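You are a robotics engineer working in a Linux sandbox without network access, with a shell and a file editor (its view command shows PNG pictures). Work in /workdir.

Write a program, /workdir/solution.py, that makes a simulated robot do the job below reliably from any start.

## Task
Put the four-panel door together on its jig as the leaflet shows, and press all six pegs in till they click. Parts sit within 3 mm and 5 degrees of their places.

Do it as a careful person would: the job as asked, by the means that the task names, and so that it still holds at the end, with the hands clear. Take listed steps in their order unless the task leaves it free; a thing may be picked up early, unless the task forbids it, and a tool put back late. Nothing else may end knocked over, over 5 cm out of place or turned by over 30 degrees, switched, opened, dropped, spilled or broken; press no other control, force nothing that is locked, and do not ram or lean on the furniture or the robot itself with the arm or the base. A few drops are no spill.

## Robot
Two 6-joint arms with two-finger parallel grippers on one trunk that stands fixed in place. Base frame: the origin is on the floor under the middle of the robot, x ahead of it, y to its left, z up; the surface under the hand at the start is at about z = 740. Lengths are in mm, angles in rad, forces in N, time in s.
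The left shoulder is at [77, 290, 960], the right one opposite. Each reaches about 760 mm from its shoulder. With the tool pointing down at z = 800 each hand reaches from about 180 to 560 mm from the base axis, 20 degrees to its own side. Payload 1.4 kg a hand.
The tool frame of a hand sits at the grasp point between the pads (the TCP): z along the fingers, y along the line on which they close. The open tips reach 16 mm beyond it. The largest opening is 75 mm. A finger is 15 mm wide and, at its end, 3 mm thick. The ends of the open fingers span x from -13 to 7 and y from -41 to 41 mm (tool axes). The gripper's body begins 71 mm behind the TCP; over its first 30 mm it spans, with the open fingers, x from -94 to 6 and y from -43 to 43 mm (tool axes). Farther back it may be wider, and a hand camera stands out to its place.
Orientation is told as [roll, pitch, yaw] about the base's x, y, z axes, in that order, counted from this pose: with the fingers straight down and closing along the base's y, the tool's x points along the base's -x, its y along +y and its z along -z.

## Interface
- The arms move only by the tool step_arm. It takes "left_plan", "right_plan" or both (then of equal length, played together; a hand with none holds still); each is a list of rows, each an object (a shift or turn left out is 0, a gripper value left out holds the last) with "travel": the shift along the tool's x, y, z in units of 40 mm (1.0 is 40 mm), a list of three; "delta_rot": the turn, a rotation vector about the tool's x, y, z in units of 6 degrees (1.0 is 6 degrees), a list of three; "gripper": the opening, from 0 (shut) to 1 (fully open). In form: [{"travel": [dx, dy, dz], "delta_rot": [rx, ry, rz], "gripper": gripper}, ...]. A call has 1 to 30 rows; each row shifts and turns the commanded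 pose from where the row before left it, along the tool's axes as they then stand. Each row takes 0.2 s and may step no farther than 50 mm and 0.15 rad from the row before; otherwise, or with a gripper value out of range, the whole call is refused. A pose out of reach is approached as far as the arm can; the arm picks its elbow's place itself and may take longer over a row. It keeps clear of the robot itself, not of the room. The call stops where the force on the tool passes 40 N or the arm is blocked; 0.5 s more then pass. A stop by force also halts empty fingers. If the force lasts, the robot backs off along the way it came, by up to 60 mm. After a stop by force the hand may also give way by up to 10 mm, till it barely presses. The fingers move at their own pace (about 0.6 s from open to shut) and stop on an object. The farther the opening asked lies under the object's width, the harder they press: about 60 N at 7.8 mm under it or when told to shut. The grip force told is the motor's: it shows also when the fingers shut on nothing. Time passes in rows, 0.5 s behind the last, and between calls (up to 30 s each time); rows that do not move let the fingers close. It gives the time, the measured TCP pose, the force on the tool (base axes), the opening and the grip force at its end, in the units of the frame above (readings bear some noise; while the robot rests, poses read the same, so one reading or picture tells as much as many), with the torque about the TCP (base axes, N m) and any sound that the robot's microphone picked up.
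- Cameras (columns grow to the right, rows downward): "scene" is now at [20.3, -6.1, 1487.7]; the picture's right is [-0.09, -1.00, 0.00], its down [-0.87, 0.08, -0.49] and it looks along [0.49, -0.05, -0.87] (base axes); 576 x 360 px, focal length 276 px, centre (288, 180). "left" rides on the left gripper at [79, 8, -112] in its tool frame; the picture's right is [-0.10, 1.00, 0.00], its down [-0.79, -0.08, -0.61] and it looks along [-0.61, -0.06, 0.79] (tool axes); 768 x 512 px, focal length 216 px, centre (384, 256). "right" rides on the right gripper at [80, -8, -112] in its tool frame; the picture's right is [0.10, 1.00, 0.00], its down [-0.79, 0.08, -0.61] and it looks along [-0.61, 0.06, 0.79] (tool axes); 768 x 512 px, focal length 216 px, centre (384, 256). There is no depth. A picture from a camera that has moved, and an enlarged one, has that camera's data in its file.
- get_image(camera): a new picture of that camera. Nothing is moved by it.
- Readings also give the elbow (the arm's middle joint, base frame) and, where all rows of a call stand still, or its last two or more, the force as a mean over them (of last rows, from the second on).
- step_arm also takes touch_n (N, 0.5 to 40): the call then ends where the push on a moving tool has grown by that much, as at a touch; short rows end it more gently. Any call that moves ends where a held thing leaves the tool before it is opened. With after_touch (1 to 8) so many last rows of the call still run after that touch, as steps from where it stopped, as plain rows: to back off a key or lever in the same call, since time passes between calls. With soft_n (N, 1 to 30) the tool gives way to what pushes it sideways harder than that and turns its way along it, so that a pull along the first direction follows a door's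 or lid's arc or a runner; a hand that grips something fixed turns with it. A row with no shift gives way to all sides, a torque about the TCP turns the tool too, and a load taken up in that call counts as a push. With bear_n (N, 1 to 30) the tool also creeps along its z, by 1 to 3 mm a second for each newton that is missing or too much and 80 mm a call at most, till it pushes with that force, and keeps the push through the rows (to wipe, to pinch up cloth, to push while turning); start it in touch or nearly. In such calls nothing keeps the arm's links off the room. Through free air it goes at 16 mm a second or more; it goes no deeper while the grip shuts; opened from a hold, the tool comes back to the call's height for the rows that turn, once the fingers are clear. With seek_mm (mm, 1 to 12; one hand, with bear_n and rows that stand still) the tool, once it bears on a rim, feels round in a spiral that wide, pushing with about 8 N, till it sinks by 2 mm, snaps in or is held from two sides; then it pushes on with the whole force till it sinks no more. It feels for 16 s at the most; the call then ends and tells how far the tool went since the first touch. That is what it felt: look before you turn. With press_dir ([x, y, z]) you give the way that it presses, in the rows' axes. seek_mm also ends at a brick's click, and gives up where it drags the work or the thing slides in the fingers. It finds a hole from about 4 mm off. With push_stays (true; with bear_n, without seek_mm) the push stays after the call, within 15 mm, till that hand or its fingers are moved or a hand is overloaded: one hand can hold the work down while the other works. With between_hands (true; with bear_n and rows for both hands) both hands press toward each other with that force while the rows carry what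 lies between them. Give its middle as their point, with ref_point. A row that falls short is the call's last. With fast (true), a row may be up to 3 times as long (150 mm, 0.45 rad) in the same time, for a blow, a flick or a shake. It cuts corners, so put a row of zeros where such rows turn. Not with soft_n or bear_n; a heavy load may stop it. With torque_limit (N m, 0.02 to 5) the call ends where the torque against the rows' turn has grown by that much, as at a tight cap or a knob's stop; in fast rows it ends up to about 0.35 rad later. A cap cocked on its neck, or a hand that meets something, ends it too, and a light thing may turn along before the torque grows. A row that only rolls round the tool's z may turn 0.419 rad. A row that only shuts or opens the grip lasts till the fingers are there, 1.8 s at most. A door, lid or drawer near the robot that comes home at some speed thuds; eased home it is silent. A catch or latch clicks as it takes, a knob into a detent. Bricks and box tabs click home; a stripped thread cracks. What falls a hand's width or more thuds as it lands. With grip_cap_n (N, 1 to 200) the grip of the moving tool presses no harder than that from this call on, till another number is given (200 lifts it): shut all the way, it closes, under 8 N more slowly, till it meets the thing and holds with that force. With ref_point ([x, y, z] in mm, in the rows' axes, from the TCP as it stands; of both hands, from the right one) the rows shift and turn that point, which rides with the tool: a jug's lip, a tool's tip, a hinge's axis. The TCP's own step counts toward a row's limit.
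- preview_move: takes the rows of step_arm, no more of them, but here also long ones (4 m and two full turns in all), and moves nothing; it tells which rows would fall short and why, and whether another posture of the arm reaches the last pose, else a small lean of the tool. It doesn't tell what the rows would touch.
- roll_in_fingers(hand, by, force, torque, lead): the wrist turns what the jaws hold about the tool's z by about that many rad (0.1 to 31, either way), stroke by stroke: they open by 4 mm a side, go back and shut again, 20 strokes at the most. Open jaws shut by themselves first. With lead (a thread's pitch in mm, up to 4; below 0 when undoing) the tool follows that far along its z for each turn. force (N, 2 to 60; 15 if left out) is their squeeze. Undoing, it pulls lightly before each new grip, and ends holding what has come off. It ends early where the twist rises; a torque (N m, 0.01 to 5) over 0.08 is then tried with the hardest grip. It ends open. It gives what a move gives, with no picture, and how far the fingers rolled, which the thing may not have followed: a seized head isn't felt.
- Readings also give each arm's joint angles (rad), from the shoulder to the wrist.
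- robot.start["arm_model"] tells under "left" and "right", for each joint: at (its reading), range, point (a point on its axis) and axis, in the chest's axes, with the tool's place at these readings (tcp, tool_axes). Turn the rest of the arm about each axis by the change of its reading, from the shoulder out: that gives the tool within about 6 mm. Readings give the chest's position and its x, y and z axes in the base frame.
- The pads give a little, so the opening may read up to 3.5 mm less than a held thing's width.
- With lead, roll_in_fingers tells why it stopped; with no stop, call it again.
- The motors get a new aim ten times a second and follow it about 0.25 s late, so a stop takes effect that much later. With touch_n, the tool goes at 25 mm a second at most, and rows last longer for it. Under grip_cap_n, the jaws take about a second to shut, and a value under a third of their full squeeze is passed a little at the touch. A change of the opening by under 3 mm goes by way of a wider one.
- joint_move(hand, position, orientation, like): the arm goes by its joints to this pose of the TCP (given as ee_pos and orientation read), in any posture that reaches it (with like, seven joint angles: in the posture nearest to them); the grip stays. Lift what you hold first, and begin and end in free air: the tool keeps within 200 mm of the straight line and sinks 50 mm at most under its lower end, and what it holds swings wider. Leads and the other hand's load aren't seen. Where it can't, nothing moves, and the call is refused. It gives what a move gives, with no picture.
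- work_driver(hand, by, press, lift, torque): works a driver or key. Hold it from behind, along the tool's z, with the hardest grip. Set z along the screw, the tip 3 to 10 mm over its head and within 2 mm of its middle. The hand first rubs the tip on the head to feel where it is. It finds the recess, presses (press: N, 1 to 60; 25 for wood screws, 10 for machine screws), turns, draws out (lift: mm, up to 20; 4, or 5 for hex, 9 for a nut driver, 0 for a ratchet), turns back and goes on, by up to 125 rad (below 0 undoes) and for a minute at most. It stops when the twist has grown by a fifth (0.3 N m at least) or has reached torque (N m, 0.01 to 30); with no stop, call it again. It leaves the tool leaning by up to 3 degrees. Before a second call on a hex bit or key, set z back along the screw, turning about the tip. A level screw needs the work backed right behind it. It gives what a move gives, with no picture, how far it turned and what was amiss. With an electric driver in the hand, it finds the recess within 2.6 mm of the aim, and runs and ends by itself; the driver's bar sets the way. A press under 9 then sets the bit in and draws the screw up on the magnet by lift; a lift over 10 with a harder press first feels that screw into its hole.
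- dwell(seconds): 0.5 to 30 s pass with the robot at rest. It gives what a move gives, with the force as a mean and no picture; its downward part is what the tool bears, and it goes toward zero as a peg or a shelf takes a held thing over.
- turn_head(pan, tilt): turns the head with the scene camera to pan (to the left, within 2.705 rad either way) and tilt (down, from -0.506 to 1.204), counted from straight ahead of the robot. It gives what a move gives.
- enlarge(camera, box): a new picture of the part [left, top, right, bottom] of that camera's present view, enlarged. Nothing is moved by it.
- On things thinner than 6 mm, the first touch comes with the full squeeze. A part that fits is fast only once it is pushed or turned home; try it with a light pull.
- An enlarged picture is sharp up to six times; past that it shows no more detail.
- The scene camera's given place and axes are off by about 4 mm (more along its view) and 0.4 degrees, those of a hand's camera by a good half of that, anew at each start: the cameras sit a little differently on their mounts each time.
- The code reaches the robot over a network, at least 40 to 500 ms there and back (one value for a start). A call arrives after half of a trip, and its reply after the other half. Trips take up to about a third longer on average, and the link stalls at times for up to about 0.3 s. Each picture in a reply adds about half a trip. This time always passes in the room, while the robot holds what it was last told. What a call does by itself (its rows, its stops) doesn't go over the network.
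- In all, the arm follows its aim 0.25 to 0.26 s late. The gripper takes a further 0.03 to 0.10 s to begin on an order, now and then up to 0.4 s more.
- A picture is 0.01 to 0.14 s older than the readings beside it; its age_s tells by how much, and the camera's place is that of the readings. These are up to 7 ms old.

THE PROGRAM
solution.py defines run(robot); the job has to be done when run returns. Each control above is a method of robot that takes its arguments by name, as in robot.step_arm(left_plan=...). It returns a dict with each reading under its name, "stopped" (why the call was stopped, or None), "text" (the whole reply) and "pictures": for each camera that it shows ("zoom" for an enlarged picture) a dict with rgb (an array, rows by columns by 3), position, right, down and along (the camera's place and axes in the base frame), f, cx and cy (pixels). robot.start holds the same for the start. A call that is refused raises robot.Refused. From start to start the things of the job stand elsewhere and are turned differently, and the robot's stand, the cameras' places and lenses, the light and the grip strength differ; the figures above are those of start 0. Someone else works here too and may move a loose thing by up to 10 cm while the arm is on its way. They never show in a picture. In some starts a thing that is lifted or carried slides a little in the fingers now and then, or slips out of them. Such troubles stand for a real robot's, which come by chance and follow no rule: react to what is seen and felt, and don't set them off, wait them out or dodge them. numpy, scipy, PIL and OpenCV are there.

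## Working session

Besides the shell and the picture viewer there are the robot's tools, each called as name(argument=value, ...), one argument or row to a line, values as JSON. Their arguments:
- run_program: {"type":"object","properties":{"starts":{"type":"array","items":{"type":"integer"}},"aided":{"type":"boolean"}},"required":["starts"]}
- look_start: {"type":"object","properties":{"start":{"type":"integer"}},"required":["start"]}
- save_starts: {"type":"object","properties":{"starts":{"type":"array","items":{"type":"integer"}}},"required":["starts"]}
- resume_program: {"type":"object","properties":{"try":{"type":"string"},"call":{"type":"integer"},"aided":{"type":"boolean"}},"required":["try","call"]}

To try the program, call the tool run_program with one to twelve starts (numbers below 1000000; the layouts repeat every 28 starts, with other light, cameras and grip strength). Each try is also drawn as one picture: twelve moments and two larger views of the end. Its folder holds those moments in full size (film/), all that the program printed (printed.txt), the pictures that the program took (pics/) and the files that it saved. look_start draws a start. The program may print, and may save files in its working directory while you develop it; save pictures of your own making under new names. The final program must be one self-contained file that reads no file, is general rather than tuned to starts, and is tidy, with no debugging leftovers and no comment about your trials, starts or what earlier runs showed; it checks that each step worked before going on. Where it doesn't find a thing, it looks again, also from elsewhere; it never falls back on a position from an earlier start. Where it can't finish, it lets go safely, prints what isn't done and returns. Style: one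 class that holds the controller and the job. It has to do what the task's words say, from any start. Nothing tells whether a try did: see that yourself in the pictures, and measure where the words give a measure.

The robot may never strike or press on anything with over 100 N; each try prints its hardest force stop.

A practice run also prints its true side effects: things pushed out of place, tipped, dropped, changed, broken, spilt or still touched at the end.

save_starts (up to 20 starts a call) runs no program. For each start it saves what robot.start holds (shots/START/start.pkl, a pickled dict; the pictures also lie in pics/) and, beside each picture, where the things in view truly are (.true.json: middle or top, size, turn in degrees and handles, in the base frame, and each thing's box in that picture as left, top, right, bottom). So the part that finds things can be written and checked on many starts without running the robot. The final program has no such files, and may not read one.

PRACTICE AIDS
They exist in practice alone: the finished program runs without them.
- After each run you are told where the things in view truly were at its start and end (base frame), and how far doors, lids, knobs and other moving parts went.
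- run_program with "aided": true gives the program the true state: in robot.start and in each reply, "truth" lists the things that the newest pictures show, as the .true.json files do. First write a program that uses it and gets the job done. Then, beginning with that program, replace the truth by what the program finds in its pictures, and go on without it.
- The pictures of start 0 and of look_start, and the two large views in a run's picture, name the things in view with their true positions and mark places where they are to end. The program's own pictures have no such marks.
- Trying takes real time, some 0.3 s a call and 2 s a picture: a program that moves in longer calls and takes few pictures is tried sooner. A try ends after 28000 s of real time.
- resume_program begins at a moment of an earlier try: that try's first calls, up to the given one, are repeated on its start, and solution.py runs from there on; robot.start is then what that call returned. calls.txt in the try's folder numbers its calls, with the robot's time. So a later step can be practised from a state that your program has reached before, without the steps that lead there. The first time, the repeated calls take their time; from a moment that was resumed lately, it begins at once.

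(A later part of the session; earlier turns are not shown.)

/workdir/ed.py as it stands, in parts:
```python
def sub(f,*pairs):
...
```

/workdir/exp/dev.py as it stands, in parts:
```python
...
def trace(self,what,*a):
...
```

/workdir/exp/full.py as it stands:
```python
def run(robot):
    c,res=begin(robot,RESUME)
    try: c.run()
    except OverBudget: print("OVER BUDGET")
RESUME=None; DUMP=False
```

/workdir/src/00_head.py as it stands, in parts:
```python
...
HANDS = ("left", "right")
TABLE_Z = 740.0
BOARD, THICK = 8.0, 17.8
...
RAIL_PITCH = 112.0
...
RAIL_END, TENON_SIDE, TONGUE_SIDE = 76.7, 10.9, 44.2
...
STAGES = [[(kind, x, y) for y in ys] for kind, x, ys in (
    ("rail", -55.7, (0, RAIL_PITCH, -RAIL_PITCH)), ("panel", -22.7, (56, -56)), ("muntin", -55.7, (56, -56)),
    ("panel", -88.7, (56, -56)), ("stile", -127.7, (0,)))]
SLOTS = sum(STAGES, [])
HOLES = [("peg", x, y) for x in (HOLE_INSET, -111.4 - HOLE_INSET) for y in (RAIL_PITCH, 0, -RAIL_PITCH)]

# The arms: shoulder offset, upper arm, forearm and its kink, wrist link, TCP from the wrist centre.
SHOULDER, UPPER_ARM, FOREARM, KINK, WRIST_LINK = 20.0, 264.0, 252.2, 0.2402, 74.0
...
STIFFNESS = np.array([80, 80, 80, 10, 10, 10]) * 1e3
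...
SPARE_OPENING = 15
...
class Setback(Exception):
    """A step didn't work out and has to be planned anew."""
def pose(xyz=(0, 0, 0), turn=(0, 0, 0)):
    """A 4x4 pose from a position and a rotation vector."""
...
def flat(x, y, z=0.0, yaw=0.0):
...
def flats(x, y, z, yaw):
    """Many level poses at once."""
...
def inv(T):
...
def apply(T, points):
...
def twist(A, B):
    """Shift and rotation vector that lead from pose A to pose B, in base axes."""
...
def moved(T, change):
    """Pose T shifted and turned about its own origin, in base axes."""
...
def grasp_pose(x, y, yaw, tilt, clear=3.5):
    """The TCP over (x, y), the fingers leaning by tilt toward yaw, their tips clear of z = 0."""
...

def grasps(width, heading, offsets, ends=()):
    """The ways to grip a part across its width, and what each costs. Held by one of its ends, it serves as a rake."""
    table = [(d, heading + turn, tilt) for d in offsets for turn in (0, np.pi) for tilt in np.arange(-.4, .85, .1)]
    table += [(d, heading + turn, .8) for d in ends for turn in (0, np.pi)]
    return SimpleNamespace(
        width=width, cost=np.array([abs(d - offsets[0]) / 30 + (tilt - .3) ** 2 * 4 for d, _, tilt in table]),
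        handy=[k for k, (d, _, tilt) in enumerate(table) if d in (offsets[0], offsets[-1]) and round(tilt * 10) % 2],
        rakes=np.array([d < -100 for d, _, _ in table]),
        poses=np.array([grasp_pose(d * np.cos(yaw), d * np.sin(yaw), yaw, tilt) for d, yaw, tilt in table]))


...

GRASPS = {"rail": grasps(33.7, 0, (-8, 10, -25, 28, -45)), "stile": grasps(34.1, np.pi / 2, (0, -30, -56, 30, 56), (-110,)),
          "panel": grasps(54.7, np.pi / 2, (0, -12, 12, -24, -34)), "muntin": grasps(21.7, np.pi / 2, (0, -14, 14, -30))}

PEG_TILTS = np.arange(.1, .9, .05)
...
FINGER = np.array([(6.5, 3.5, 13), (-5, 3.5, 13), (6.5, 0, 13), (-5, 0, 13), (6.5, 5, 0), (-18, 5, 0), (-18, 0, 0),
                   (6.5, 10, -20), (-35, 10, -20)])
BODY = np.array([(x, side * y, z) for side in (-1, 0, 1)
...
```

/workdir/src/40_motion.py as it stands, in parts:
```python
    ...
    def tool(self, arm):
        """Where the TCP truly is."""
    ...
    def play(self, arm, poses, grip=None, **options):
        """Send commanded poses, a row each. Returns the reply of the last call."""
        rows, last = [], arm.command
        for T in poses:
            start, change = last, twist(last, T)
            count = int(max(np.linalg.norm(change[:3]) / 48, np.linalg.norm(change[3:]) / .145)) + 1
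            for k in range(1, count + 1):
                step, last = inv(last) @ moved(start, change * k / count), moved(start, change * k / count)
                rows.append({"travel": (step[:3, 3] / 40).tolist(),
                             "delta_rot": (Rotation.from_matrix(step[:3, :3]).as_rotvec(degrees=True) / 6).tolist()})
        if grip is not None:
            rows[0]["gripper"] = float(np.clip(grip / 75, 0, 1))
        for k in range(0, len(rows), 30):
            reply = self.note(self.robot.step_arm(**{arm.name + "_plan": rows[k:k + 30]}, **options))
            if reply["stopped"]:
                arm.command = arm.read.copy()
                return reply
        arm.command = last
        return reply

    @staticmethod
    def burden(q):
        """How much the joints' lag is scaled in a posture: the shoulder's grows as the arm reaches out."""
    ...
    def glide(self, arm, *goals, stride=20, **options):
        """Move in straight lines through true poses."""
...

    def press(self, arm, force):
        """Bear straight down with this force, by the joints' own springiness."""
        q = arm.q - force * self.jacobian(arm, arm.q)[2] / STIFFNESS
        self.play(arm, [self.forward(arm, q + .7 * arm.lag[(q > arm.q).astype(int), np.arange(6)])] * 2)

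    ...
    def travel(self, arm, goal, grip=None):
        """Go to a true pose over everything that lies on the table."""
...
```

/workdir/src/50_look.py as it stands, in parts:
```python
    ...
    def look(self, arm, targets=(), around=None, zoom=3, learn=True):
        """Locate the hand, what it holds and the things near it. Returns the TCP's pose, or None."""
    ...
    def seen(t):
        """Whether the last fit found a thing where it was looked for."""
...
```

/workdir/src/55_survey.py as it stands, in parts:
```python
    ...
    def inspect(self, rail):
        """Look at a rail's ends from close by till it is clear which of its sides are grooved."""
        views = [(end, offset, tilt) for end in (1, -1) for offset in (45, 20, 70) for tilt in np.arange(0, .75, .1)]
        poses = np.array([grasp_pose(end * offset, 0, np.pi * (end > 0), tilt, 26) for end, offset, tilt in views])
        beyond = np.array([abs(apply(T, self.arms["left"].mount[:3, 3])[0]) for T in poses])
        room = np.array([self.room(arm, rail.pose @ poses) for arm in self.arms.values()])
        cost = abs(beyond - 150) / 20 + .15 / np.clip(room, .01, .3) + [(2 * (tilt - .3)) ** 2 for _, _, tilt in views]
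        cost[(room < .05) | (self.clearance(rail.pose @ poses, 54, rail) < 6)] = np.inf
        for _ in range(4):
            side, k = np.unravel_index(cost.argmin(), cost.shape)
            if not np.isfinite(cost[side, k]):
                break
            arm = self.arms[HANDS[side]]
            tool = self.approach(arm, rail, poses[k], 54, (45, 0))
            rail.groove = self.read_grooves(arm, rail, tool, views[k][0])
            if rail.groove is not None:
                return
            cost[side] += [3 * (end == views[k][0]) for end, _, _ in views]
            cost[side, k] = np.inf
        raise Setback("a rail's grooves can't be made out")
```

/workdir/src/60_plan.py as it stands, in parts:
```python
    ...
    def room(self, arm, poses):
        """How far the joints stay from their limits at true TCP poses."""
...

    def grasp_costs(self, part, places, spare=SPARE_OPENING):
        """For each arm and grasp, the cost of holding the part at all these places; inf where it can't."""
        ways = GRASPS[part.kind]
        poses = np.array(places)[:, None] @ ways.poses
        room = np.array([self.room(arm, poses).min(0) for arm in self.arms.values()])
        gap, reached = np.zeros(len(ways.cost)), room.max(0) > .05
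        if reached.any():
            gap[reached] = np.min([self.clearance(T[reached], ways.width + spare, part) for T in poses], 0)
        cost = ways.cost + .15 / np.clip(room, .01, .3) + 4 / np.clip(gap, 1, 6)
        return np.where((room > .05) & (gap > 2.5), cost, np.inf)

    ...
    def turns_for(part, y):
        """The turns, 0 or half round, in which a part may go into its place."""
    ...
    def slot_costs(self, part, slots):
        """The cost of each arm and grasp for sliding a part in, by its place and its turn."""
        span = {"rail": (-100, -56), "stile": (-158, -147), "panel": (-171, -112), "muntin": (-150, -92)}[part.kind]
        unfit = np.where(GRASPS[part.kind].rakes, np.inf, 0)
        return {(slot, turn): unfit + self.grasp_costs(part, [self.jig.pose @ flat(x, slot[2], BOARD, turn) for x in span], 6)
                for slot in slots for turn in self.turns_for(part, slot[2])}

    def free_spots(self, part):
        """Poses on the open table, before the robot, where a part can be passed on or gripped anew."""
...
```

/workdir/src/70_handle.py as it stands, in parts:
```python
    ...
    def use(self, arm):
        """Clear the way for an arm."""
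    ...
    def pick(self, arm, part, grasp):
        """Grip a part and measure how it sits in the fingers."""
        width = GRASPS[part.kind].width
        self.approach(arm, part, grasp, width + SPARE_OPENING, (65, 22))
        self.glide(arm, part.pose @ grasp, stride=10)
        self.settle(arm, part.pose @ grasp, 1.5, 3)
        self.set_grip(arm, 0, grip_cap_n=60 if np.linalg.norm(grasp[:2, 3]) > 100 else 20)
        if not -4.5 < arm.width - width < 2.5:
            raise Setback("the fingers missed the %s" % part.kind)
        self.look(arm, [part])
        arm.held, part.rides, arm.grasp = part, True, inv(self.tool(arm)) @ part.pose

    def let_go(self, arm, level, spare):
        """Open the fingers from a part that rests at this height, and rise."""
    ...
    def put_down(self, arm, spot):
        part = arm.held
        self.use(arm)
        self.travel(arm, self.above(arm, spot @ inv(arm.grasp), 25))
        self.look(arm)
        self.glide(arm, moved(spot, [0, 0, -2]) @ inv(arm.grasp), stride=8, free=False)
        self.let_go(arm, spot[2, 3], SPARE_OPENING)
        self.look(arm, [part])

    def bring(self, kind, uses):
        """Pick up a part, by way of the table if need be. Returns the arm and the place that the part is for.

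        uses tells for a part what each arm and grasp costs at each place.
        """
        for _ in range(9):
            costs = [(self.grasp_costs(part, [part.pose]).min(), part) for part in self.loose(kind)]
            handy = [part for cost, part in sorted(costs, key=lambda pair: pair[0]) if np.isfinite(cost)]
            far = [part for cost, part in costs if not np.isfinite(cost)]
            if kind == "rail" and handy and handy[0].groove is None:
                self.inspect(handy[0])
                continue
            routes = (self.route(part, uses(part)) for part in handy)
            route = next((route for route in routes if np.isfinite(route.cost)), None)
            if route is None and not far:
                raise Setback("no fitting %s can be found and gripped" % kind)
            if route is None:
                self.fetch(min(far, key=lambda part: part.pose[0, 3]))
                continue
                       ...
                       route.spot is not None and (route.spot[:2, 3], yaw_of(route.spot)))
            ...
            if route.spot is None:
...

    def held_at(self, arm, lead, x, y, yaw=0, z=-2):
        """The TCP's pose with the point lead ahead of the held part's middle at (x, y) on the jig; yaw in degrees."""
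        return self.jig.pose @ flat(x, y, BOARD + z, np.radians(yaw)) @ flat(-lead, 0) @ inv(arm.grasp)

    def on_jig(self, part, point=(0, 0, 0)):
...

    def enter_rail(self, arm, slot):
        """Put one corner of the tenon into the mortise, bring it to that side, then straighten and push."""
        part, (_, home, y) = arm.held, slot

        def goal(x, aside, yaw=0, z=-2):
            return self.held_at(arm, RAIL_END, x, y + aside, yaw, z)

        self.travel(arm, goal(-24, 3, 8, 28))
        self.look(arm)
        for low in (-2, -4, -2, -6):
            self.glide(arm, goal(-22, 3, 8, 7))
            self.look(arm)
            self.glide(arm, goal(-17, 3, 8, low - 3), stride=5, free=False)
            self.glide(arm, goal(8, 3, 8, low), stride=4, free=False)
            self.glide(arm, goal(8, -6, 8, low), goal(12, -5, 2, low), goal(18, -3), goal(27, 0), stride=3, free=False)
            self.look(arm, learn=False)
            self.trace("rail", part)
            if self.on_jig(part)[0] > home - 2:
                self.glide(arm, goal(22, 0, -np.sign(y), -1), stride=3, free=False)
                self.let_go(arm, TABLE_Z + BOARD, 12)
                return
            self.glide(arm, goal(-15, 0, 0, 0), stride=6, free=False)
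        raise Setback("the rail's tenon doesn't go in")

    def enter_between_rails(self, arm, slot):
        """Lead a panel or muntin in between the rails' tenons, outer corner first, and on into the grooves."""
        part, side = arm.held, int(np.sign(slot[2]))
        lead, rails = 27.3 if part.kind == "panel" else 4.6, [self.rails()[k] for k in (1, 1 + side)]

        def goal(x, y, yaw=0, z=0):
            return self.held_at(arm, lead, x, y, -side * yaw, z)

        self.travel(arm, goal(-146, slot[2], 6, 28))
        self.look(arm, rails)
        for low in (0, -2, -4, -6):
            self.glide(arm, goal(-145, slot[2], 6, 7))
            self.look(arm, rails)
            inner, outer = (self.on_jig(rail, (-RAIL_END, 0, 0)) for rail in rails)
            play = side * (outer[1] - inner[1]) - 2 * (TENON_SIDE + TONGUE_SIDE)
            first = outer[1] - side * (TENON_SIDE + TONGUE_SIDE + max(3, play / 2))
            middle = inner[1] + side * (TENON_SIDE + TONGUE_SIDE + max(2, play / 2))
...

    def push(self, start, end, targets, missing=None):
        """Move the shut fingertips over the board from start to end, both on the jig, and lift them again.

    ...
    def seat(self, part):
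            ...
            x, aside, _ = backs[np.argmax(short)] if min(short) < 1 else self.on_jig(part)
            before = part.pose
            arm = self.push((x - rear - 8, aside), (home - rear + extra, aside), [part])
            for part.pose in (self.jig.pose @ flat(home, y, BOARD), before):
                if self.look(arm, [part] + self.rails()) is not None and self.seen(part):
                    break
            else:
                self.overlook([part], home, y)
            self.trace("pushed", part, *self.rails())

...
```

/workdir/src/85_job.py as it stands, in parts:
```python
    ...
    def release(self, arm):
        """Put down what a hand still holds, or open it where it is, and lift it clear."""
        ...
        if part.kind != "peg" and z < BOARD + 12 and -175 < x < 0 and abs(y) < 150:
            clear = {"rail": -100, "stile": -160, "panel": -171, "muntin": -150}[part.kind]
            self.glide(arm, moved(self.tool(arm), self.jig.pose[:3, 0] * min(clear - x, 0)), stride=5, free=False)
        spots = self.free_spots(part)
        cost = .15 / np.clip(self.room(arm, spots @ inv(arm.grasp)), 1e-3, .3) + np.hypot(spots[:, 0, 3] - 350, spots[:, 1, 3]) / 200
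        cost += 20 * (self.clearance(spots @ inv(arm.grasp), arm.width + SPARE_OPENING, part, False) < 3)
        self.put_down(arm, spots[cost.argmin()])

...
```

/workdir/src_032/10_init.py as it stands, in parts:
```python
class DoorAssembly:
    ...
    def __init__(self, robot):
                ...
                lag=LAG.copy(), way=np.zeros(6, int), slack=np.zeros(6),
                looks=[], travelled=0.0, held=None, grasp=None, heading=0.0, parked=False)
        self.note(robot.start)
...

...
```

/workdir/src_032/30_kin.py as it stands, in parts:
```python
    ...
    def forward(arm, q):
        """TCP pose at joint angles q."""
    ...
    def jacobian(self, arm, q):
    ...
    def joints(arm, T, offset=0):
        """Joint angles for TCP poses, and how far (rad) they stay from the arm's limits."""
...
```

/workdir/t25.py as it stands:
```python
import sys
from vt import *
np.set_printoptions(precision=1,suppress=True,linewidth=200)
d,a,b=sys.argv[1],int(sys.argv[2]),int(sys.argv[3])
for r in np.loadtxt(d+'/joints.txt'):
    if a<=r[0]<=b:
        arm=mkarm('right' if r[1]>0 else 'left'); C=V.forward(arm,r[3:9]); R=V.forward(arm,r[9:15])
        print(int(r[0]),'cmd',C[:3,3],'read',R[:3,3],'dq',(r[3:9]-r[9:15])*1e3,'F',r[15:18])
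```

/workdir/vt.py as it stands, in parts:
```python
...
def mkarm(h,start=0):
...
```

```bash
cd /workdir && sed -n '/^\[11[0-9]\]/,/^\[150\]/p' runs/032_start61/log.txt | cut -c1-190 | head -50; echo; sed -n '/^\[13[0-9]\]/,/^\[152\]/p' runs/034_start103/log.txt | cut -c1-190 | head -30; grep -h "peg grasp" runs/032_start61/log.txt | cut -c1-150
```

```text
[111] look left ok [ 0.7 -0.  -0.3] [-0.  -0.  -0.2] ji:197/205 ra:85/88 pe:42/43 pe:43/45 pe:43/45 pe:35/45 pe:25/38 st:121/127 ra:101/112 ra:106/115 pa:12/16 mu:58/68 ra:102/110
[111] checkpoint 05 t=199
[111] cpu 28 wall 384
[111] ===== panel
[111] route ('panel', -22.7, -56) 2.333333333333333 right [ 492.1 -347.6] [ 0.   0.  20.7] [-0.  -0.3 -1. ] False
[114] look right ok [ 1.5 -0.2  0.4] [ 0.3 -0.  -0.2] ji:303/427 ra:105/110 pe:44/45 pe:42/45 pe:42/45 pe:38/47 pe:32/47 pe:31/49 pa:83/106 ra:102/112 pa:103/106 mu:93/98
[116] look right ok [0.4 1.3 0.2] [-0.   0.1 -0. ] ji:257/408 ra:53/64 pe:35/45 pe:38/45 pe:30/45 pe:26/47 pe:20/34 pa:91/106 ra:50/74 pa:105/106 mu:67/70
[119] look right ok [0.4 0.1 0.1] [0. 0. 0.] ji:216/346 ra:31/51 pe:37/43 pe:36/45 pe:32/45 pe:27/45 pa:82/101 ra:33/55 pa:81/81 mu:62/65
[120] STOPPED stopped in row 8 (right hand): the held thing left the tool; the commanded pose is now the measured one
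[120] SETBACK the right arm was held up
[122] look right ok [-0.5 -3.2 -2.4] [-0.7 -0.5  0.1] ji:105/132 st:134/189 ra:43/111 pa*:0/79 ra:61/75
[126] look right ok [-0.8 -0.  -1.6] [-0.3  0.2 -0. ] ji:99/127 st:106/155 ra:47/111 pa:0/85 ra:52/70
[136] found pa(-31.9 -522.9 0.0 | 0.0 0.0 86.3) 0.95 113 136
[136] found st(-44.6 199.2 0.0 | 0.0 0.0 89.9) 0.95 351 458
[136] found pa(-74.3 -343.2 0.0 | 0.0 0.0 94.6) 0.94 145 150
[136] found pa(182.7 -99.2 0.0 | 0.0 0.0 175.9) 0.93 108 108
[136] found mu(-262.0 -109.1 0.0 | 0.0 0.0 30.7) 0.93 100 101
[136] found mu(-48.2 -246.1 0.0 | 0.0 0.0 60.2) 0.91 261 261
[136] found pa(-281.4 -337.2 0.0 | 0.0 0.0 134.9) 0.86 102 108
[136] route ('panel', -22.7, -56) 2.333333333333333 right [ 483.8 -345.8] [ 0.   0.  20.7] [-0.  -0.3 -1. ] False
[138] look right ok [ 0.5  0.4 -0.2] [ 0.2  0.  -0.1] ji:307/437 ra:83/88 pe:26/27 pe:44/45 pe:40/45 pe:44/47 pe:37/47 pe:29/49 ra:97/109 pa:84/106 pa:106/106 mu:75/78
[140] look right ok [0.3 0.6 0.2] [-0.   0.1  0. ] ji:235/410 ra:51/66 pe:34/45 pe:31/45 pe:31/45 pe:24/47 pe:26/47 ra:60/92 pa:85/106 pa:106/106 mu:58/63
[145] look right ok [ 0.2 -0.5 -0.1] [-0.  -0.  -0.1] ji:214/355 ra:29/49 pe:26/35 pe:33/44 pe:33/45 pe:32/45 pe:7/22 ra:35/59 pa:86/106 pa:79/80 mu:60/64
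[146] STOPPED stopped in row 14 (right hand): the held thing left the tool; the commanded pose is now the measured one
[146] SETBACK the right arm was held up
[148] look right ok [-0.9 -0.2 -0.3] [-0.1 -0.1  0.1] ji:109/130 ra:57/112 ra:54/72 st:139/195 pa*:0/80
[152] look right ok [ 1.4  0.4 -0.3] [-0.1 -0.2 -0.3] ji:96/126 ra:55/112 ra:55/70 st:105/157 pa:0/88
[162] found st(-45.2 198.5 0.0 | 0.0 0.0 89.9) 0.95 345 444
[162] found pa(-32.5 -522.8 0.0 | 0.0 0.0 86.3) 0.94 119 143
[162] found mu(-262.4 -109.5 0.0 | 0.0 0.0 30.7) 0.93 98 101
[162] found pa(181.7 -99.6 0.0 | 0.0 0.0 176.0) 0.92 103 108
[162] found pa(-281.7 -337.6 0.0 | 0.0 0.0 134.9) 0.87 95 108
[162] found pa(-78.4 -300.9 0.0 | 0.0 0.0 113.0) 0.86 231 255
[162] found mu(-48.7 -246.1 0.0 | 0.0 0.0 60.4) 0.85 270 286
[162] route ('panel', -22.7, -56) 2.333333333333333 right [ 479.7 -303.5] [ 0.   0.  20.7] [-0.  -0.3 -1. ] False
[164] look right ok [ 0.3 -0.4 -0.1] [0.1 0.  0.1] ji:169/280 ra:102/106 pe:43/45 pe:22/22 pe:43/45 pe:42/47 pe:31/47 ra:88/109 pa:34/56 pa:103/106 mu:77/84
[166] look right ok [0.3 0.1 0.4] [ 0.1 -0.1  0. ] ji:85/211 ra:97/99 pe:39/43 pe:33/43 pe:32/45 pe:27/47 ra:75/96 pa:18/37 pa:105/106 mu:56/63
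[172] look right ok [ 0.1 -0.1 -0. ] [-0.1  0.2 -0.1] ji:97/214 ra:60/75 pe:20/24 pe:36/45 pe:33/45 ra:72/88 pa:7/16 pa:75/80 mu:44/45
[174] look right ok [-0.   0.6  0.7] [-0.1 -0.2 -0. ] ji:261/279 ra:7/17 ra:71/98 ra:33/67 st:49/62 mu:72/96 pa*:70/79
[176] look right ok [-0.2 -0.  -0.8] [-0.   0.1 -0. ] ji:219/256 ra:12/12 ra:77/99 ra:30/58 st:25/42 mu:69/95 pa*:57/80
[176] play [-132.7    1.2    8. ] [-132.9 -114.8    8. ] 5.75275238530746
[180] look right ok [ 0.7 -0.6  0.7] [-0.1 -0.1 -0.2] ji:244/278 ra:19/24 ra:99/112 ra:48/64 mu:67/84 pa*:36/43
[180] entered pa(-112.6 -57.8 9.0 | -0.1 0.2 -0.2) ra(-56.7 0.9 8.0 | 0.0 0.0 -0.8) ra(-56.5 -113.0 8.0 | 0.0 0.0 0.6)
[182] push right (np.float64(1.5707963267948966), np.float64(0.4000000000000001)) 1.3266666666666667
[184] look right ok [-0.4  0.4  1.2] [-0.  -0.2  0.1] ji:308/344 ra:14/20 ra:77/97 ra:35/47 st:57/87 mu:76/95 pa:30/61
[188] look right ok [ 0.8  0.  -0.1] [-0.   0.2  0.1] ji:375/429 ra:110/114 ra:65/74 st:35/46 mu:60/67 pa:22/34 pa:23/47
[189] look right ok [1.5 0.7 3.9] [0.1 0.1 0. ] ji:384/445 ra:80/112 ra:58/75 st:35/47 mu:61/68 pa:18/32 pa:2/72
[191] look right ok [-0.3  0.6  0.1] [-0.1 -0.1 -0.2] ji:359/382 ra:72/73 pe:45/45 pe:43/47 pe:42/47 pe:26/49 ra:66/69 ra:40/55 ra:44/62 st:107/113 pa:82/83 pa:0/28 mu:75/82
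[193] look right ok [-0.3  0.2  0.4] [-0.1  0.   0.1] ji:350/389 ra:66/70 pe:43/45 pe:44/45 pe:43/47 pe:23/49 ra:29/55 ra:39/54 ra:38/57 st:65/104 pa:78/92 pa:0/27 mu:53/56
[195] look right ok [-0.5  0.9  0.1] [-0.  -0.   0.2] ji:312/351 ra:49/49 pe:46/47 pe:38/49 ra:52/120 ra:32/48 ra:71/90 st:104/144 pa:60/60 pa:0/46

[130] look left ok [-0.1  0.1  0.3] [-0. -0. -0.] ra:77/86 ra:62/69 ra:104/108
[133] look left FAIL [ 0.9  0.  -0.8] [0.3 0.1 0.1] ji:128/279 ra:6/41 pe:16/20 mu:0/94 pa:0/106 ra*:31/108 pa:0/106
[134] SETBACK the left arm was held up
[136] look left FAIL [ 0.8  0.5 -0.2] [0.3 0.1 0.1] ji:132/283 ra:7/44 pe:35/36 mu:0/94 pa:0/106 ra*:29/107 pa:0/106
[137] SETBACK the left arm was held up
[139] look left FAIL [-3.5 -1.6 -5.2] [ 0.4  2.6 -0.4] ji:12/262 ra:0/24 mu:0/94 pa:0/106 ra*:0/108 pa:0/106
[140] SETBACK the left arm was held up
[142] look left FAIL [0.2 0.1 0.4] [0.2 0.  0. ] ji:122/277 ra:0/42 pe:5/31 mu:0/94 pa:0/106 ra*:28/106 pa:0/106
[143] SETBACK the left arm was held up
[145] look left FAIL [-3.4 -1.4  1.6] [-1.1  0.3  0.8] ji:87/269 ra:0/36 mu:0/94 pa:0/106 ra*:0/108 pa:0/106
[146] SETBACK the left arm was held up
[148] look left FAIL [0.3 0.1 0. ] [ 0.2 -0.1  0.1] ji:140/280 ra:0/41 pe:4/29 mu:0/94 pa:0/106 ra*:28/106 pa:0/106
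[149] SETBACK the left arm was held up
[151] look left FAIL [1.3 0.4 0.3] [-0.   0.3  0. ] ji:75/273 ra:0/36 mu:0/94 pa:0/106 ra*:0/108 pa:0/106
[152] SETBACK the left arm was held up
[628] peg grasp [-0.2 -0.   0.1] 6.7
[632] peg grasp [18.4 -0.  31.8] [-0.6 -0.  -0.8] 6.7
[653] peg grasp [ 0.4 -0.5 -1.1] 6.6
[657] peg grasp [16.8  0.3 31. ] [-0.6 -0.  -0.8] 6.6
[681] peg grasp [0.8 0.  1. ] 6.6
[685] peg grasp [13.1 -0.3 35.9] [-0.4  0.  -0.9] 6.5
[704] peg grasp [-1.  -0.2 -2.2] 6.7
[708] peg grasp [12.6 -0.1 32.6] [-0.5 -0.  -0.9] 6.7
[727] peg grasp [ 0.6 -0.1 -1.2] 6.6
[731] peg grasp [ 8.  -0.1 34.8] [-0.3  0.  -1. ] 6.6
[753] peg grasp [ 0.5  0.3 -0.1] 6.4
[757] peg grasp [ 7.8  0.  35.8] [-0.2 -0.  -1. ] 6.4
```

```bash
cd /workdir && sed -n '/^\[10[0-9]\]/,/^\[134\]/p' runs/034_start103/log.txt | cut -c1-190 | tail -22; python3 t25.py runs/034_start103 126 140; cat exp/e31.py
```

```text
[103] stroke 1.7 [566.3 693.9 536.1 577.8] 50 6 1.08
[106] look left ok [ 1.8 -0.  -1.4] [-0.  -0.1  0. ] ra:67/92
[108] look left ok [ 0.1 -0.  -0. ] [-0. -0.  0.] ra:69/91
[109] lowered [-1.7 -1.6 -1.8 -0.1  0.3 -0.2]
[110] pushed [ 4.   4.8 11.   1.4 -1.2  0.6]
[120] found ra(-47.9 345.2 0.0 | 0.0 0.0 0.5) 0.95 238 249
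[120] found ra(-37.0 276.6 0.0 | 0.0 0.0 -1.4) 0.94 239 247
[120] found mu(-189.8 -300.3 0.0 | 0.0 0.0 29.9) 0.92 175 177
[120] found mu(-15.0 -445.8 0.0 | 0.0 0.0 62.8) 0.92 65 65
[120] found st(-238.7 298.1 0.0 | 0.0 0.0 0.2) 0.92 222 222
[120] found pa(-275.8 -1.2 0.0 | 0.0 0.0 158.7) 0.91 106 115
[120] found pa(-236.2 -430.7 0.0 | 0.0 0.0 2.4) 0.9 81 106
[120] found ra(6.4 451.5 0.0 | 0.0 0.0 165.6) 0.9 199 206
[120] found pa(-291.8 -212.2 0.0 | 0.0 0.0 146.3) 0.88 94 106
[120] found pa(-66.2 -336.3 0.0 | 0.0 0.0 146.0) 0.86 345 346
[120] stroked [559.4 552.5] 165 [-9.4 11.1] 2
[120] FETCHED rail [559.4 552.5] 165.49197005826747 1.4229470425821429
[122] look left ok [ 1.4 -1.1  0.9] [-0.5  0.1  0. ] ra:128/139 ra:141/152 ra:152/153
[124] look left ok [-0.2 -0.5 -0. ] [-0.   0.1 -0. ] ra:90/106 ra:76/90 ra:140/142
[130] look left ok [-0.1  0.1  0.3] [-0. -0. -0.] ra:77/86 ra:62/69 ra:104/108
[133] look left FAIL [ 0.9  0.  -0.8] [0.3 0.1 0.1] ji:128/279 ra:6/41 pe:16/20 mu:0/94 pa:0/106 ra*:31/108 pa:0/106
[134] SETBACK the left arm was held up
126 cmd [550.1 558.6 753.2] read [552.9 559.3 762.4] dq [ -5.   17.8   1.5  -5.  -12.4  -4.2] F [-0.7 -1.7  0.4]
127 cmd [552.1 558.9 756.7] read [553.3 559.1 763.7] dq [ -3.8  15.7  -2.9  -3.9 -11.2  -5.7] F [-2.3 -1.3 -0.5]
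128 cmd [553.8 559.3 759. ] read [555.3 559.6 765.7] dq [ -3.9  11.6   4.3  -8.5 -10.9  -7.3] F [-0.2 -0.3  0. ]
129 cmd [553.8 559.3 759. ] read [556.7 559.6 766.3] dq [ -4.6   9.1  10.9 -10.   -9.   -7.3] F [-1.7 -0.9  1.5]
132 cmd [252.1  -2.6 781.4] read [252.9  -6.  813.8] dq [   4.8   72.7   57.7 -131.3   16.1    6.4] F [ 0.5 -0.4  0.4]
134 cmd [251.8  -1.9 754.1] read [254.1  -6.2 815.2] dq [   7.5  154.8   80.8 -231.1   16.     5.9] F [-0.3 -0.8  0.9]
135 cmd [251.9  -2.3 780.8] read [253.3  -2.5 816.3] dq [   2.    90.9   42.2 -128.2   -1.9    4.5] F [-0.2  0.5  0. ]
137 cmd [247.7  -4.3 753.2] read [250.2  -0.6 812.5] dq [  -1.8  163.3   54.1 -223.4  -27.7   -4.9] F [-0.4  0.   0.9]
138 cmd [251.5  -1.7 779.9] read [249.6  -3.1 808.1] dq [  -7.    74.    31.8 -105.    -1.3   -2.4] F [0.5 0.  0. ]
140 cmd [251.8  -1.9 754.1] read [248.4  -0.6 810. ] dq [   2.9  156.1   56.9 -224.2   22.    11.5] F [ 0.4  0.6 -0.1]
def run(robot):
    c,res=begin(robot,None)
    try:
        for arm in c.arms.values(): c.persist(c.calibrate,arm)
        c.persist(c.survey)
        for arm in c.arms.values(): c.persist(c.find_bearings,arm)
        def step():
            far=[p for p in c.things if p.kind in GRASPS and not np.isfinite(c.grasp_costs(p,[p.pose]).min())]
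            if not far: return False
            p=max(far,key=lambda t:t.pose[0,3]-abs(t.pose[1,3])/2); LOG("FAR",p.kind,p.pose[:2,3],np.degrees(yaw_of(p.pose)))
            before=[t for t in c.loose(p.kind) if t is not p]
            c.fetch(p)
            p=max(c.loose(p.kind),key=lambda t:min([np.linalg.norm(t.pose[:3,3]-b.pose[:3,3]) for b in before]+[1e3]))
            cost=c.grasp_costs(p,[p.pose]); LOG("FETCHED",p.kind,p.pose[:2,3],np.degrees(yaw_of(p.pose)),cost.min())
            if np.isfinite(cost.min()):
                a,k=np.unravel_index(cost.argmin(),cost.shape); arm=c.arms[HANDS[a]]
                c.pick(arm,p,GRASPS[p.kind].poses[k]); c.release(arm); print("fetched",p.kind,c.robot.n)
            return True
        for k in range(2):
            if not c.persist(step) or c.robot.n>170: break
    except (OverBudget,Setback) as e: print("END",repr(e))
    for arm in c.arms.values(): c.robot.n=0; c.park(arm)
LIMIT=300
```

```bash
cd /workdir && cat vt.py | head -40; python3 - <<'E'
from vt import *
np.set_printoptions(precision=2,suppress=True,linewidth=200)
for r in np.loadtxt('runs/034_start103/joints.txt'):
    if r[0] in (131,132,134,138):
        arm=mkarm('left'); C=V.forward(arm,r[3:9]); R=V.forward(arm,r[9:15])
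        print(r[0],r[3:9],r[9:15],r[21:]); print(C); print(V.joints(arm,C)[1],V.joints(arm,R)[1]); print(arm.limits.T)
E
```

```text
# offline vision harness
from tools import *
import importlib, types, time
def make(frags=('20_vision','30_kin'),head=None):
    src=(head or open('src/00_head.py').read())+"\nclass V:\n"+"".join(open(f'src/{f}.py').read() for f in frags)
    m=types.ModuleType('m'); exec(compile(src,'vsrc','exec'),m.__dict__); return m
m=make(); V=m.V(); globals().update({k:v for k,v in m.__dict__.items() if not k.startswith('__') and k!='V'})
def thing(kind,T,doubt=None,rides=False): return SimpleNamespace(kind=kind,pose=T,doubt=None if doubt is None else (np.diag(np.array(doubt,float)) if np.ndim(doubt)==1 else doubt),rides=rides)
LOOSE=[1,1,0,0,0,.02]
def truth(start):
    T={}
    for c in ('scene','left','right'):
        for t in json.load(open(f'shots/{start%28}/pics/000_{c}.true.json'))['things']: T[(t['name'],tuple(t['centre']))]=t
    return list(T.values())
def world(start,JX=60):
    tr=truth(start); out=[]
    pg=min([t for t in tr if 'peg' in t['name']],key=lambda t:t['centre'][0])['centre']
    jx,jy=pg[0]+91+JX,pg[1]+194
    out.append(thing('jig',flat(jx,jy,740)))
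    out.append(thing('rack',flat(pg[0]+90,pg[1],740),LOOSE))
    for k in range(6): out.append(thing('peg',flat(pg[0]+36*k,pg[1],744),[1,1,0,0,0,0]))
    for t in tr:
        kind={'end rail':'rail','lock rail':'rail','short muntin':'muntin','raised panel':'panel','loose door stile':'stile'}.get(t['name'])
        if kind:
            yaw=np.radians(t['yaw'])+(-np.pi/2 if kind=='rail' else np.pi/2)
            o=thing(kind,flat(*t['centre'][:2],740,yaw),LOOSE); o.name=t['name']; out.append(o)
    return out
def gripper(T,w):
    return [thing('finger',T@pose((0,w/2,0)),rides=True),thing('finger',T@np.diag([1,-1,1,1.])@pose((0,w/2,0)),rides=True),thing('palm',T.copy(),rides=True)]
def prep(p,gain=None):
    p['image']=p['rgb'].astype(np.float32)*(V.colour_cast(p['rgb']) if gain is None else gain); return p
def draw(p,res,s=2):
    im=cv2.resize(p['rgb'][:,:,::-1],None,fx=s,fy=s,interpolation=cv2.INTER_CUBIC)
    for e in res.edges:
        if e.picture is p:
            for u,tr,er in zip(e.pixel,e.trust,e.error):
                c=(0,255,0) if tr>.2 and abs(er)<2.5*e.noise else (0,0,255) if tr>.2 else (255,128,0)
                cv2.circle(im,(int(u[0]*s*16-8),int(u[1]*s*16-8)),16,c,-1,cv2.LINE_AA,4)
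    return im
def mkarm(h,start=0):
132.0 [1.1  0.46 2.12 0.3  2.   1.  ] [1.1  0.39 2.06 0.43 1.98 0.99] [1.1  0.39 2.06 0.43 1.98 0.99]
[[ -0.88   0.05   0.48 252.09]
 [  0.04   1.    -0.02  -2.6 ]
 [ -0.48   0.    -0.88 781.43]
 [  0.     0.     0.     1.  ]]
-0.30575481935752197 -0.07728192685087909
[[-2.58 -1.54  0.03 -1.54  0.03 -2.06]
 [ 3.02  2.06  3.05  1.54  3.11  2.06]]
134.0 [1.1  0.54 2.14 0.2  2.   1.  ] [1.1  0.39 2.06 0.43 1.98 0.99] [1.1  0.39 2.06 0.43 1.98 0.99]
[[ -0.88   0.05   0.47 251.76]
 [  0.04   1.    -0.02  -1.93]
 [ -0.48   0.01  -0.88 754.08]
 [  0.     0.     0.     1.  ]]
-0.32 -0.069770763041732
[[-2.58 -1.54  0.03 -1.54  0.03 -2.06]
 [ 3.02  2.06  3.05  1.54  3.11  2.06]]
138.0 [1.09 0.46 2.12 0.3  1.97 0.99] [1.1  0.39 2.09 0.41 1.97 0.99] [1.1  0.39 2.09 0.41 1.97 0.99]
[[ -0.89   0.05   0.45 251.52]
 [  0.05   1.    -0.03  -1.74]
 [ -0.45  -0.    -0.89 779.9 ]
 [  0.     0.     0.     1.  ]]
-0.29388555262208077 -0.10722936044363905
[[-2.58 -1.54  0.03 -1.54  0.03 -2.06]
 [ 3.02  2.06  3.05  1.54  3.11  2.06]]
```

View /workdir/runs/034_start103/v0133_0.jpg

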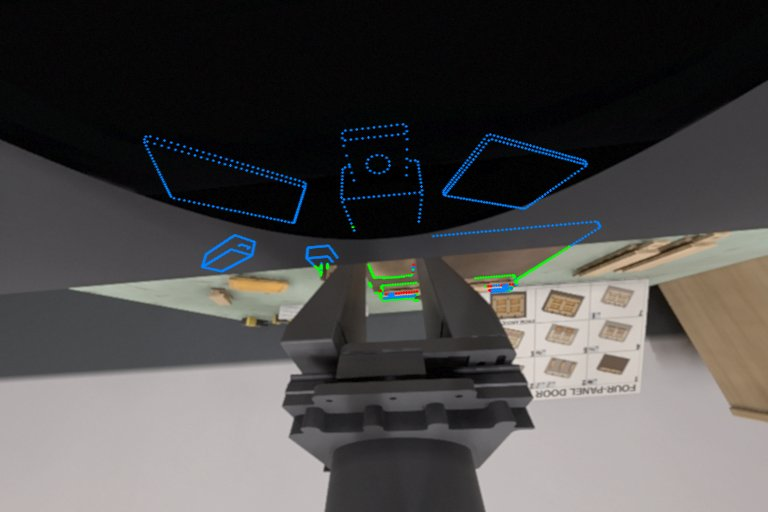

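```bash
cd /workdir && cp -r src src_034 && cat > /tmp/e1.py <<'E'
import sys; sys.path.insert(0,'/workdir')
from ed import sub
sub('src/00_head.py',
('''def grasps(width, heading, offsets, ends=()):
    """The ways to grip a part across its width, and what each costs. Held by one of its ends, it serves as a rake."""''',
'''def grasps(width, force, heading, offsets, ends=()):
    """The ways to grip a part across its width, and what each costs. Held by one of its ends, it serves as a rake."""'''),
('''        width=width, cost=''','''        width=width, force=force, cost='''),
('''GRASPS = {"rail": grasps(33.7, 0, (-8, 10, -25, 28, -45)), "stile": grasps(34.1, np.pi / 2, (0, -30, -56, 30, 56), (-110,)),
          "panel": grasps(54.7, np.pi / 2, (0, -12, 12, -24, -34)), "muntin": grasps(21.7, np.pi / 2, (0, -14, 14, -30))}
''','''GRASPS = {"rail": grasps(33.7, 35, 0, (-8, 10, -25, 28, -45)),
          "stile": grasps(34.1, 60, np.pi / 2, (0, -30, -56, 30, 56), (-110,)),
          "panel": grasps(54.7, 20, np.pi / 2, (0, -12, 12, -24, -34)),
          "muntin": grasps(21.7, 20, np.pi / 2, (0, -14, 14, -30))}

# The tries to put a mortise onto a tenon: how far beside it to aim, and how far to feel across it.
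TAPS = ((0, 0), (0, 0), (0, 4), (0, 0), (.9, 0), (-.9, 0), (0, 6), (0, 0), (1.7, 0), (-1.7, 0), (0, 8), (0, 0))
'''),
('''                   (6.5, 10, -20), (-35, 10, -20)])''','''                   (-11.5, 2, 6.5), (-26, 3, -10), (6.5, 10, -20), (-35, 10, -20)])'''))
sub('src/40_motion.py',
('''            if reply["stopped"]:
                arm.command = arm.read.copy()
                return reply
''','''            if reply["stopped"]:
                arm.command = arm.read.copy()
                if arm.held and "left the tool" in reply["stopped"]:
                    self.lose(arm)
                return reply
'''),
('''    @staticmethod
    def burden(q):''','''    def lose(self, arm):
        """Give up a thing that is no longer between the fingers, so that it is searched for anew."""
        kind, self.things, arm.held = arm.held.kind, [t for t in self.things if t is not arm.held], None
        raise Setback("the %s slipped out of the %s hand" % (kind, arm.name))

    @staticmethod
    def burden(q):'''),
('''    def press(self, arm, force):''','''    def bearing(self, arm, goal, force, point):
        """The pose to aim for so that the springy joints, held back at the goal, bear on a point with this force."""
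        J = self.jacobian(arm, arm.q)
        return moved(goal, J @ (J.T @ np.r_[force, np.cross(point - goal[:3, 3], force)] / STIFFNESS))

    def press(self, arm, force):'''))
sub('src/10_init.py',('grasp=None, heading=0.0,','grasp=None, origin=None, heading=0.0,'))
sub('src/60_plan.py',
('''    def grasp_costs(self, part, places, spare=SPARE_OPENING):
        """For each arm and grasp, the cost of holding the part at all these places; inf where it can't."""''',
'''    def grasp_costs(self, part, places, spare=SPARE_OPENING, fine=False):
        """For each arm and grasp, the cost of holding the part at all these places; inf where it can't.

        Fine work is dearer near the ends of an arm's reach.
        """'''),
('''+ 4 / np.clip(gap, 1, 6)
        return np.where((room > .05) & (gap > 2.5)''','''+ 4 / np.clip(gap, 1, 6) + 50 * fine * np.maximum(.2 - room, 0)
        return np.where((room > .05) & (gap > 2.5)'''),
('''        span = {"rail": (-100, -56), "stile": (-158, -147), "panel": (-171, -112), "muntin": (-150, -92)}[part.kind]
        unfit = np.where(GRASPS[part.kind].rakes, np.inf, 0)
        return {(slot, turn): unfit + self.grasp_costs(part, [self.jig.pose @ flat(x, slot[2], BOARD, turn) for x in span], 6)
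                for slot in slots for turn in self.turns_for(part, slot[2])}
''','''        start, end = SLIDES[part.kind]
        unfit = np.where(GRASPS[part.kind].rakes, np.inf, 0)
        return {(slot, turn): unfit + self.grasp_costs(
                    part, self.jig.pose @ flats((start, end, end), slot[2] + np.array([0, -4, 4]), BOARD, turn), 6, True)
                for slot in slots for turn in self.turns_for(part, slot[2])}
'''))
sub('src/00_head.py',('''SLOTS = sum(STAGES, [])
''','''SLOTS = sum(STAGES, [])
# From where to where along the jig each kind of part is slid while it is held.
SLIDES = {"rail": (-100, -56), "stile": (-160, -147), "panel": (-171, -112), "muntin": (-150, -92)}
'''))
sub('src/55_survey.py',
('''        """Look at a rail's ends from close by till it is clear which of its sides are grooved."""''',
 '''        """Look at a rail's ends from close by. Returns whether it became clear which of its sides are grooved."""'''),
('''            if rail.groove is not None:
                return
''','''            if rail.groove is not None:
                return True
'''),
('''        raise Setback("a rail's grooves can't be made out")''','''        return False'''))
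sub('src/70_handle.py',
('''grip_cap_n=60 if np.linalg.norm(grasp[:2, 3]) > 100 else 20)''','''grip_cap_n=GRASPS[part.kind].force)'''),
('''        arm.held, part.rides, arm.grasp = part, True, inv(self.tool(arm)) @ part.pose
''','''        arm.held, part.rides, arm.grasp, arm.origin = part, True, inv(self.tool(arm)) @ part.pose, part.pose
'''),
('''                self.inspect(handy[0])
                continue
''','''                if not self.inspect(handy[0]):
                    self.lay_open(handy[0])
                continue
'''),
('''    def bring(self, kind, uses):''','''    def lay_open(self, part):
        """Move a part to where it can be seen from all sides."""
        cost = self.grasp_costs(part, [part.pose])
        side, way = np.unravel_index(cost.argmin(), cost.shape)
        arm = self.arms[HANDS[side]]
        self.pick(arm, part, GRASPS[part.kind].poses[way])
        self.release(arm)

    def bring(self, kind, uses):'''),
('''    def held_at(self, arm, lead, x, y, yaw=0, z=-2):
        """The TCP's pose with the point lead ahead of the held part's middle at (x, y) on the jig; yaw in degrees."""
        return self.jig.pose @ flat(x, y, BOARD + z, np.radians(yaw)) @ flat(-lead, 0) @ inv(arm.grasp)
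''','''    def held_at(self, arm, lead, x, y, yaw, z, force):
        """The TCP's goal for a point lead of the held part to be at (x, y) on the jig and bear on it; yaw in degrees."""
        T = self.jig.pose @ flat(x, y, BOARD + z, np.radians(yaw))
        return self.bearing(arm, T @ inv(arm.grasp @ flat(*lead)), self.jig.pose[:3, :2] @ force, apply(T, (0, 0, THICK / 2)))
'''))
s=open('/workdir/src/70_handle.py').read()
a=s.index('    def enter_rail'); b=s.index('    def push(self')
new='''    def enter_rail(self, arm, slot):
        """Put one corner of the tenon into the mortise, bring it to that side, then straighten and push."""
        part, (_, home, y) = arm.held, slot

        def goal(x, aside, yaw=0, z=-1, force=(0, 0)):
            return self.held_at(arm, (RAIL_END, 0), x, y + aside, yaw, z, force)

        self.travel(arm, goal(-24, 3, 8, 28))
        self.look(arm)
        for low, force in ((-1.5, .7), (-1, 1.5), (-3, 2), (0, 3), (-5, 3)):
            self.glide(arm, goal(-22, 3, 8, 7))
            self.look(arm)
            self.glide(arm, goal(-17, 3, 8, low - 3.5), goal(8, 3, 8, low, (force, 0)), stride=4, free=False)
            self.glide(arm, goal(8, 2, 8, low, (force, 0)), goal(8, -6, 8, low, (force, -2 * force)),
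                       goal(12, -5, 2, low, (force, -force)), goal(18, -3, force=(force, 0)), goal(27, 0, force=(force, 0)),
                       stride=4, free=False)
            for push in (3, 5, None):
                self.look(arm, learn=False)
                self.trace("rail", part, force, push)
                short = home - self.on_jig(part)[0]
                if not (push and 1.5 < short < 13):
                    break
                self.glide(arm, goal(24, 0, force=(push, 0)), stride=4, free=False)
            if short < 8:
                self.glide(arm, goal(22 - max(short, 0), 0, -np.sign(y)), stride=3, free=False)
                self.let_go(arm, TABLE_Z + BOARD, 12)
                return
            self.glide(arm, goal(-15, 0, 0, 0), stride=6, free=False)
        raise Setback("the rail's tenon doesn't go in")

    def enter_between_rails(self, arm, slot):
        """Lead a panel or muntin in between the rails' tenons, outer corner first, and on into the grooves."""
        part, side = arm.held, int(np.sign(slot[2]))
        lead, rails = 27.3 if part.kind == "panel" else 4.6, [self.rails()[k] for k in (1, 1 + side)]

        def goal(x, y, yaw=0, z=0, force=0):
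            return self.held_at(arm, (lead, 0), x, y, -side * yaw, z, (force, 0))

        self.travel(arm, goal(-146, slot[2], 6, 28))
        self.look(arm, rails)
        for low, force in ((0, 0), (-2, .7), (0, 1.5), (-4, 2)):
            self.glide(arm, goal(-145, slot[2], 6, 7))
            self.look(arm, rails)
            inner, outer = (self.on_jig(rail, (-RAIL_END, 0, 0)) for rail in rails)
            play = side * (outer[1] - inner[1]) - 2 * (TENON_SIDE + TONGUE_SIDE)
            first = outer[1] - side * (TENON_SIDE + TONGUE_SIDE + max(3, play / 2))
            middle = inner[1] + side * (TENON_SIDE + TONGUE_SIDE + max(2, play / 2))
            x = max(inner[0], outer[0])
            self.trace("play", inner, outer, play)
            self.glide(arm, goal(x - 11, first, 6, low - 1.5), stride=5, free=False)
            self.glide(arm, goal(x + 1, first, 6, low), goal(x + 1, middle + side, 6, low), goal(x + 10, middle, 0, low - 1.5),
                       goal(-84, (2 * middle + slot[2]) / 3, 0, low - 1.5, force), stride=3, free=False)
            self.look(arm, rails, learn=False)
            self.trace("entered", part, *rails)
            if self.on_jig(part, (lead, 0, 0))[0] > -98:
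                self.let_go(arm, TABLE_Z + BOARD, 8)
                return
            self.glide(arm, goal(-143, middle, 0, 0), stride=6, free=False)
        raise Setback("the %s doesn't go in between the rails" % part.kind)

    def enter_stile(self, arm, slot):
        """Tap the stile aslant onto the three tenons, one after the other. Each that is in follows it sideways."""
        part, rails = arm.held, self.rails()
        side = 1 if inv(arm.grasp)[1, 3] > 0 else -1
        taps = {k: iter(enumerate(TAPS)) for k in (-side, 0, side)}
        slants, drift = {-side: (4, 4), 0: (4, 3.2), side: (2.6, 0)}, 0

        def tenon(k):
            return self.on_jig(rails[k + 1], (-RAIL_END, 0, 0))

        def mortise(k):
            return self.on_jig(part, (17, k * RAIL_PITCH, 0)) - tenon(k)

        def goal(k, depth, aside, slant, z=-.5, force=(0, 0)):
            return self.held_at(arm, (17, k * RAIL_PITCH), *tenon(k)[:2] + (depth, aside), side * slant, z, force)

        self.travel(arm, goal(-side, -8, 0, 4, 25))
        self.look(arm, rails)
        self.glide(arm, goal(-side, -6, 0, 4, 6))
        self.look(arm, rails)
        self.glide(arm, goal(-side, -6, 0, 4, -1.5), stride=5, free=False)
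        while (k := next((k for k in taps if mortise(k)[0] < 8.3), None)) is not None:
            count, (aside, sweep) = next(taps[k], (None, (0, 0)))
            if count is None:
                raise Setback("the stile doesn't go onto the tenons")
            (slant, last), y, sweep = slants[k], aside + drift, side * sweep
            self.glide(arm, goal(k, min(mortise(k)[0], 3), y - sweep, slant, force=(-.6, 0)), goal(k, 9, y - sweep, slant),
                       goal(k, 9, y + sweep, slant, force=(.5, sweep / 3)),
                       goal(k, 11.5, y + sweep / 2, last, force=(min(1.5 + count / 2, 5), 0)), stride=2.5, free=False)
            self.look(arm, rails, learn=False)
            self.trace("tapped", k, count, aside, sweep, round(drift, 1), mortise(k), part, [round(tenon(j)[1], 1) for j in (-1, 0, 1)])
            drift -= 0 if sweep else np.clip(.7 * (mortise(k)[1] - aside), -3, 3)
        self.glide(arm, goal(0, 11, -tenon(0)[1], 0), stride=2.5, free=False)
        self.look(arm, learn=False)
        self.let_go(arm, TABLE_Z + BOARD, 6)

    def vantages(self, x, y):
        """Bring a hand's camera over a point of the jig, in one way after the other."""
        ways = [(arm, self.jig.pose @ grasp_pose(x, y, yaw, tilt, 70), abs(yaw) + 2 * abs(tilt - .2) + 3 * arm.parked)
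                for arm in self.arms.values() for yaw in (0, -.5, .5) for tilt in (.2, .4, .6)]
        ways.sort(key=lambda way: way[2] + .15 / np.clip(self.room(*way[:2]), 1e-3, .3))
        for arm, goal, _ in ways[:3]:
            self.use(arm)
            self.travel(arm, goal, grip=75)
            yield arm
        raise Setback("the door can't be made out")

    def overlook(self, targets, x=-95, y=0):
        """Look at things on the jig from above a point of it; from elsewhere too if they don't show."""
        for arm in self.vantages(x, y):
            if self.look(arm, targets) is not None and all(self.seen(t) for t in targets):
                return

    def seek(self, arm, part, guesses):
        """Look for a part on the jig at one pose after the other. Returns whether it was found."""
        before = part.pose
        for part.pose in guesses:
            if self.look(arm, [part] + self.rails()) is not None and self.seen(part):
                return True
        part.pose = before
        return False

'''
s=s[:a]+new+s[b:]
open('/workdir/src/70_handle.py','w').write(s)
sub('src/70_handle.py',
('''            before = part.pose
            arm = self.push((x - rear - 8, aside), (home - rear + extra, aside), [part])
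            for part.pose in (self.jig.pose @ flat(home, y, BOARD), before):
                if self.look(arm, [part] + self.rails()) is not None and self.seen(part):
                    break
            else:
                self.overlook([part], home, y)
''','''            pusher = self.push((x - rear - 8, aside), (home - rear + extra, aside), [part])
            way = twist(part.pose, self.jig.pose @ flat(home, y, BOARD))
            guesses = [moved(part.pose, way * share) for share in np.linspace(1, 0, int(max(short) / 15) + 2)]
            any(self.seek(arm, part, guesses) for arm in itertools.chain([pusher], self.vantages(home, y)))
'''))
sub('src/85_job.py',
('''        part = arm.held
        if part and arm.width < 2.5:
            self.things = [t for t in self.things if t is not part]
            part = arm.held = None
''','''        part = arm.held
        if part and arm.width < 2.5:
            self.lose(arm)
'''),
('''            clear = {"rail": -100, "stile": -160, "panel": -171, "muntin": -150}[part.kind]
            self.glide(arm, moved(self.tool(arm), self.jig.pose[:3, 0] * min(clear - x, 0)), stride=5, free=False)
        spots = self.free_spots(part)
''','''            self.glide(arm, moved(self.tool(arm), self.jig.pose[:3, 0] * min(SLIDES[part.kind][0] - x, 0)), stride=5, free=False)
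        spots = self.free_spots(part)
'''),
('''        self.put_down(arm, spots[cost.argmin()])''','''        self.put_down(arm, spots[cost.argmin()] if cost.min() < 20 else arm.origin)'''))
E
python3 /tmp/e1.py && python3 build.py exp/full.py && echo ok
```

```text
ok
```

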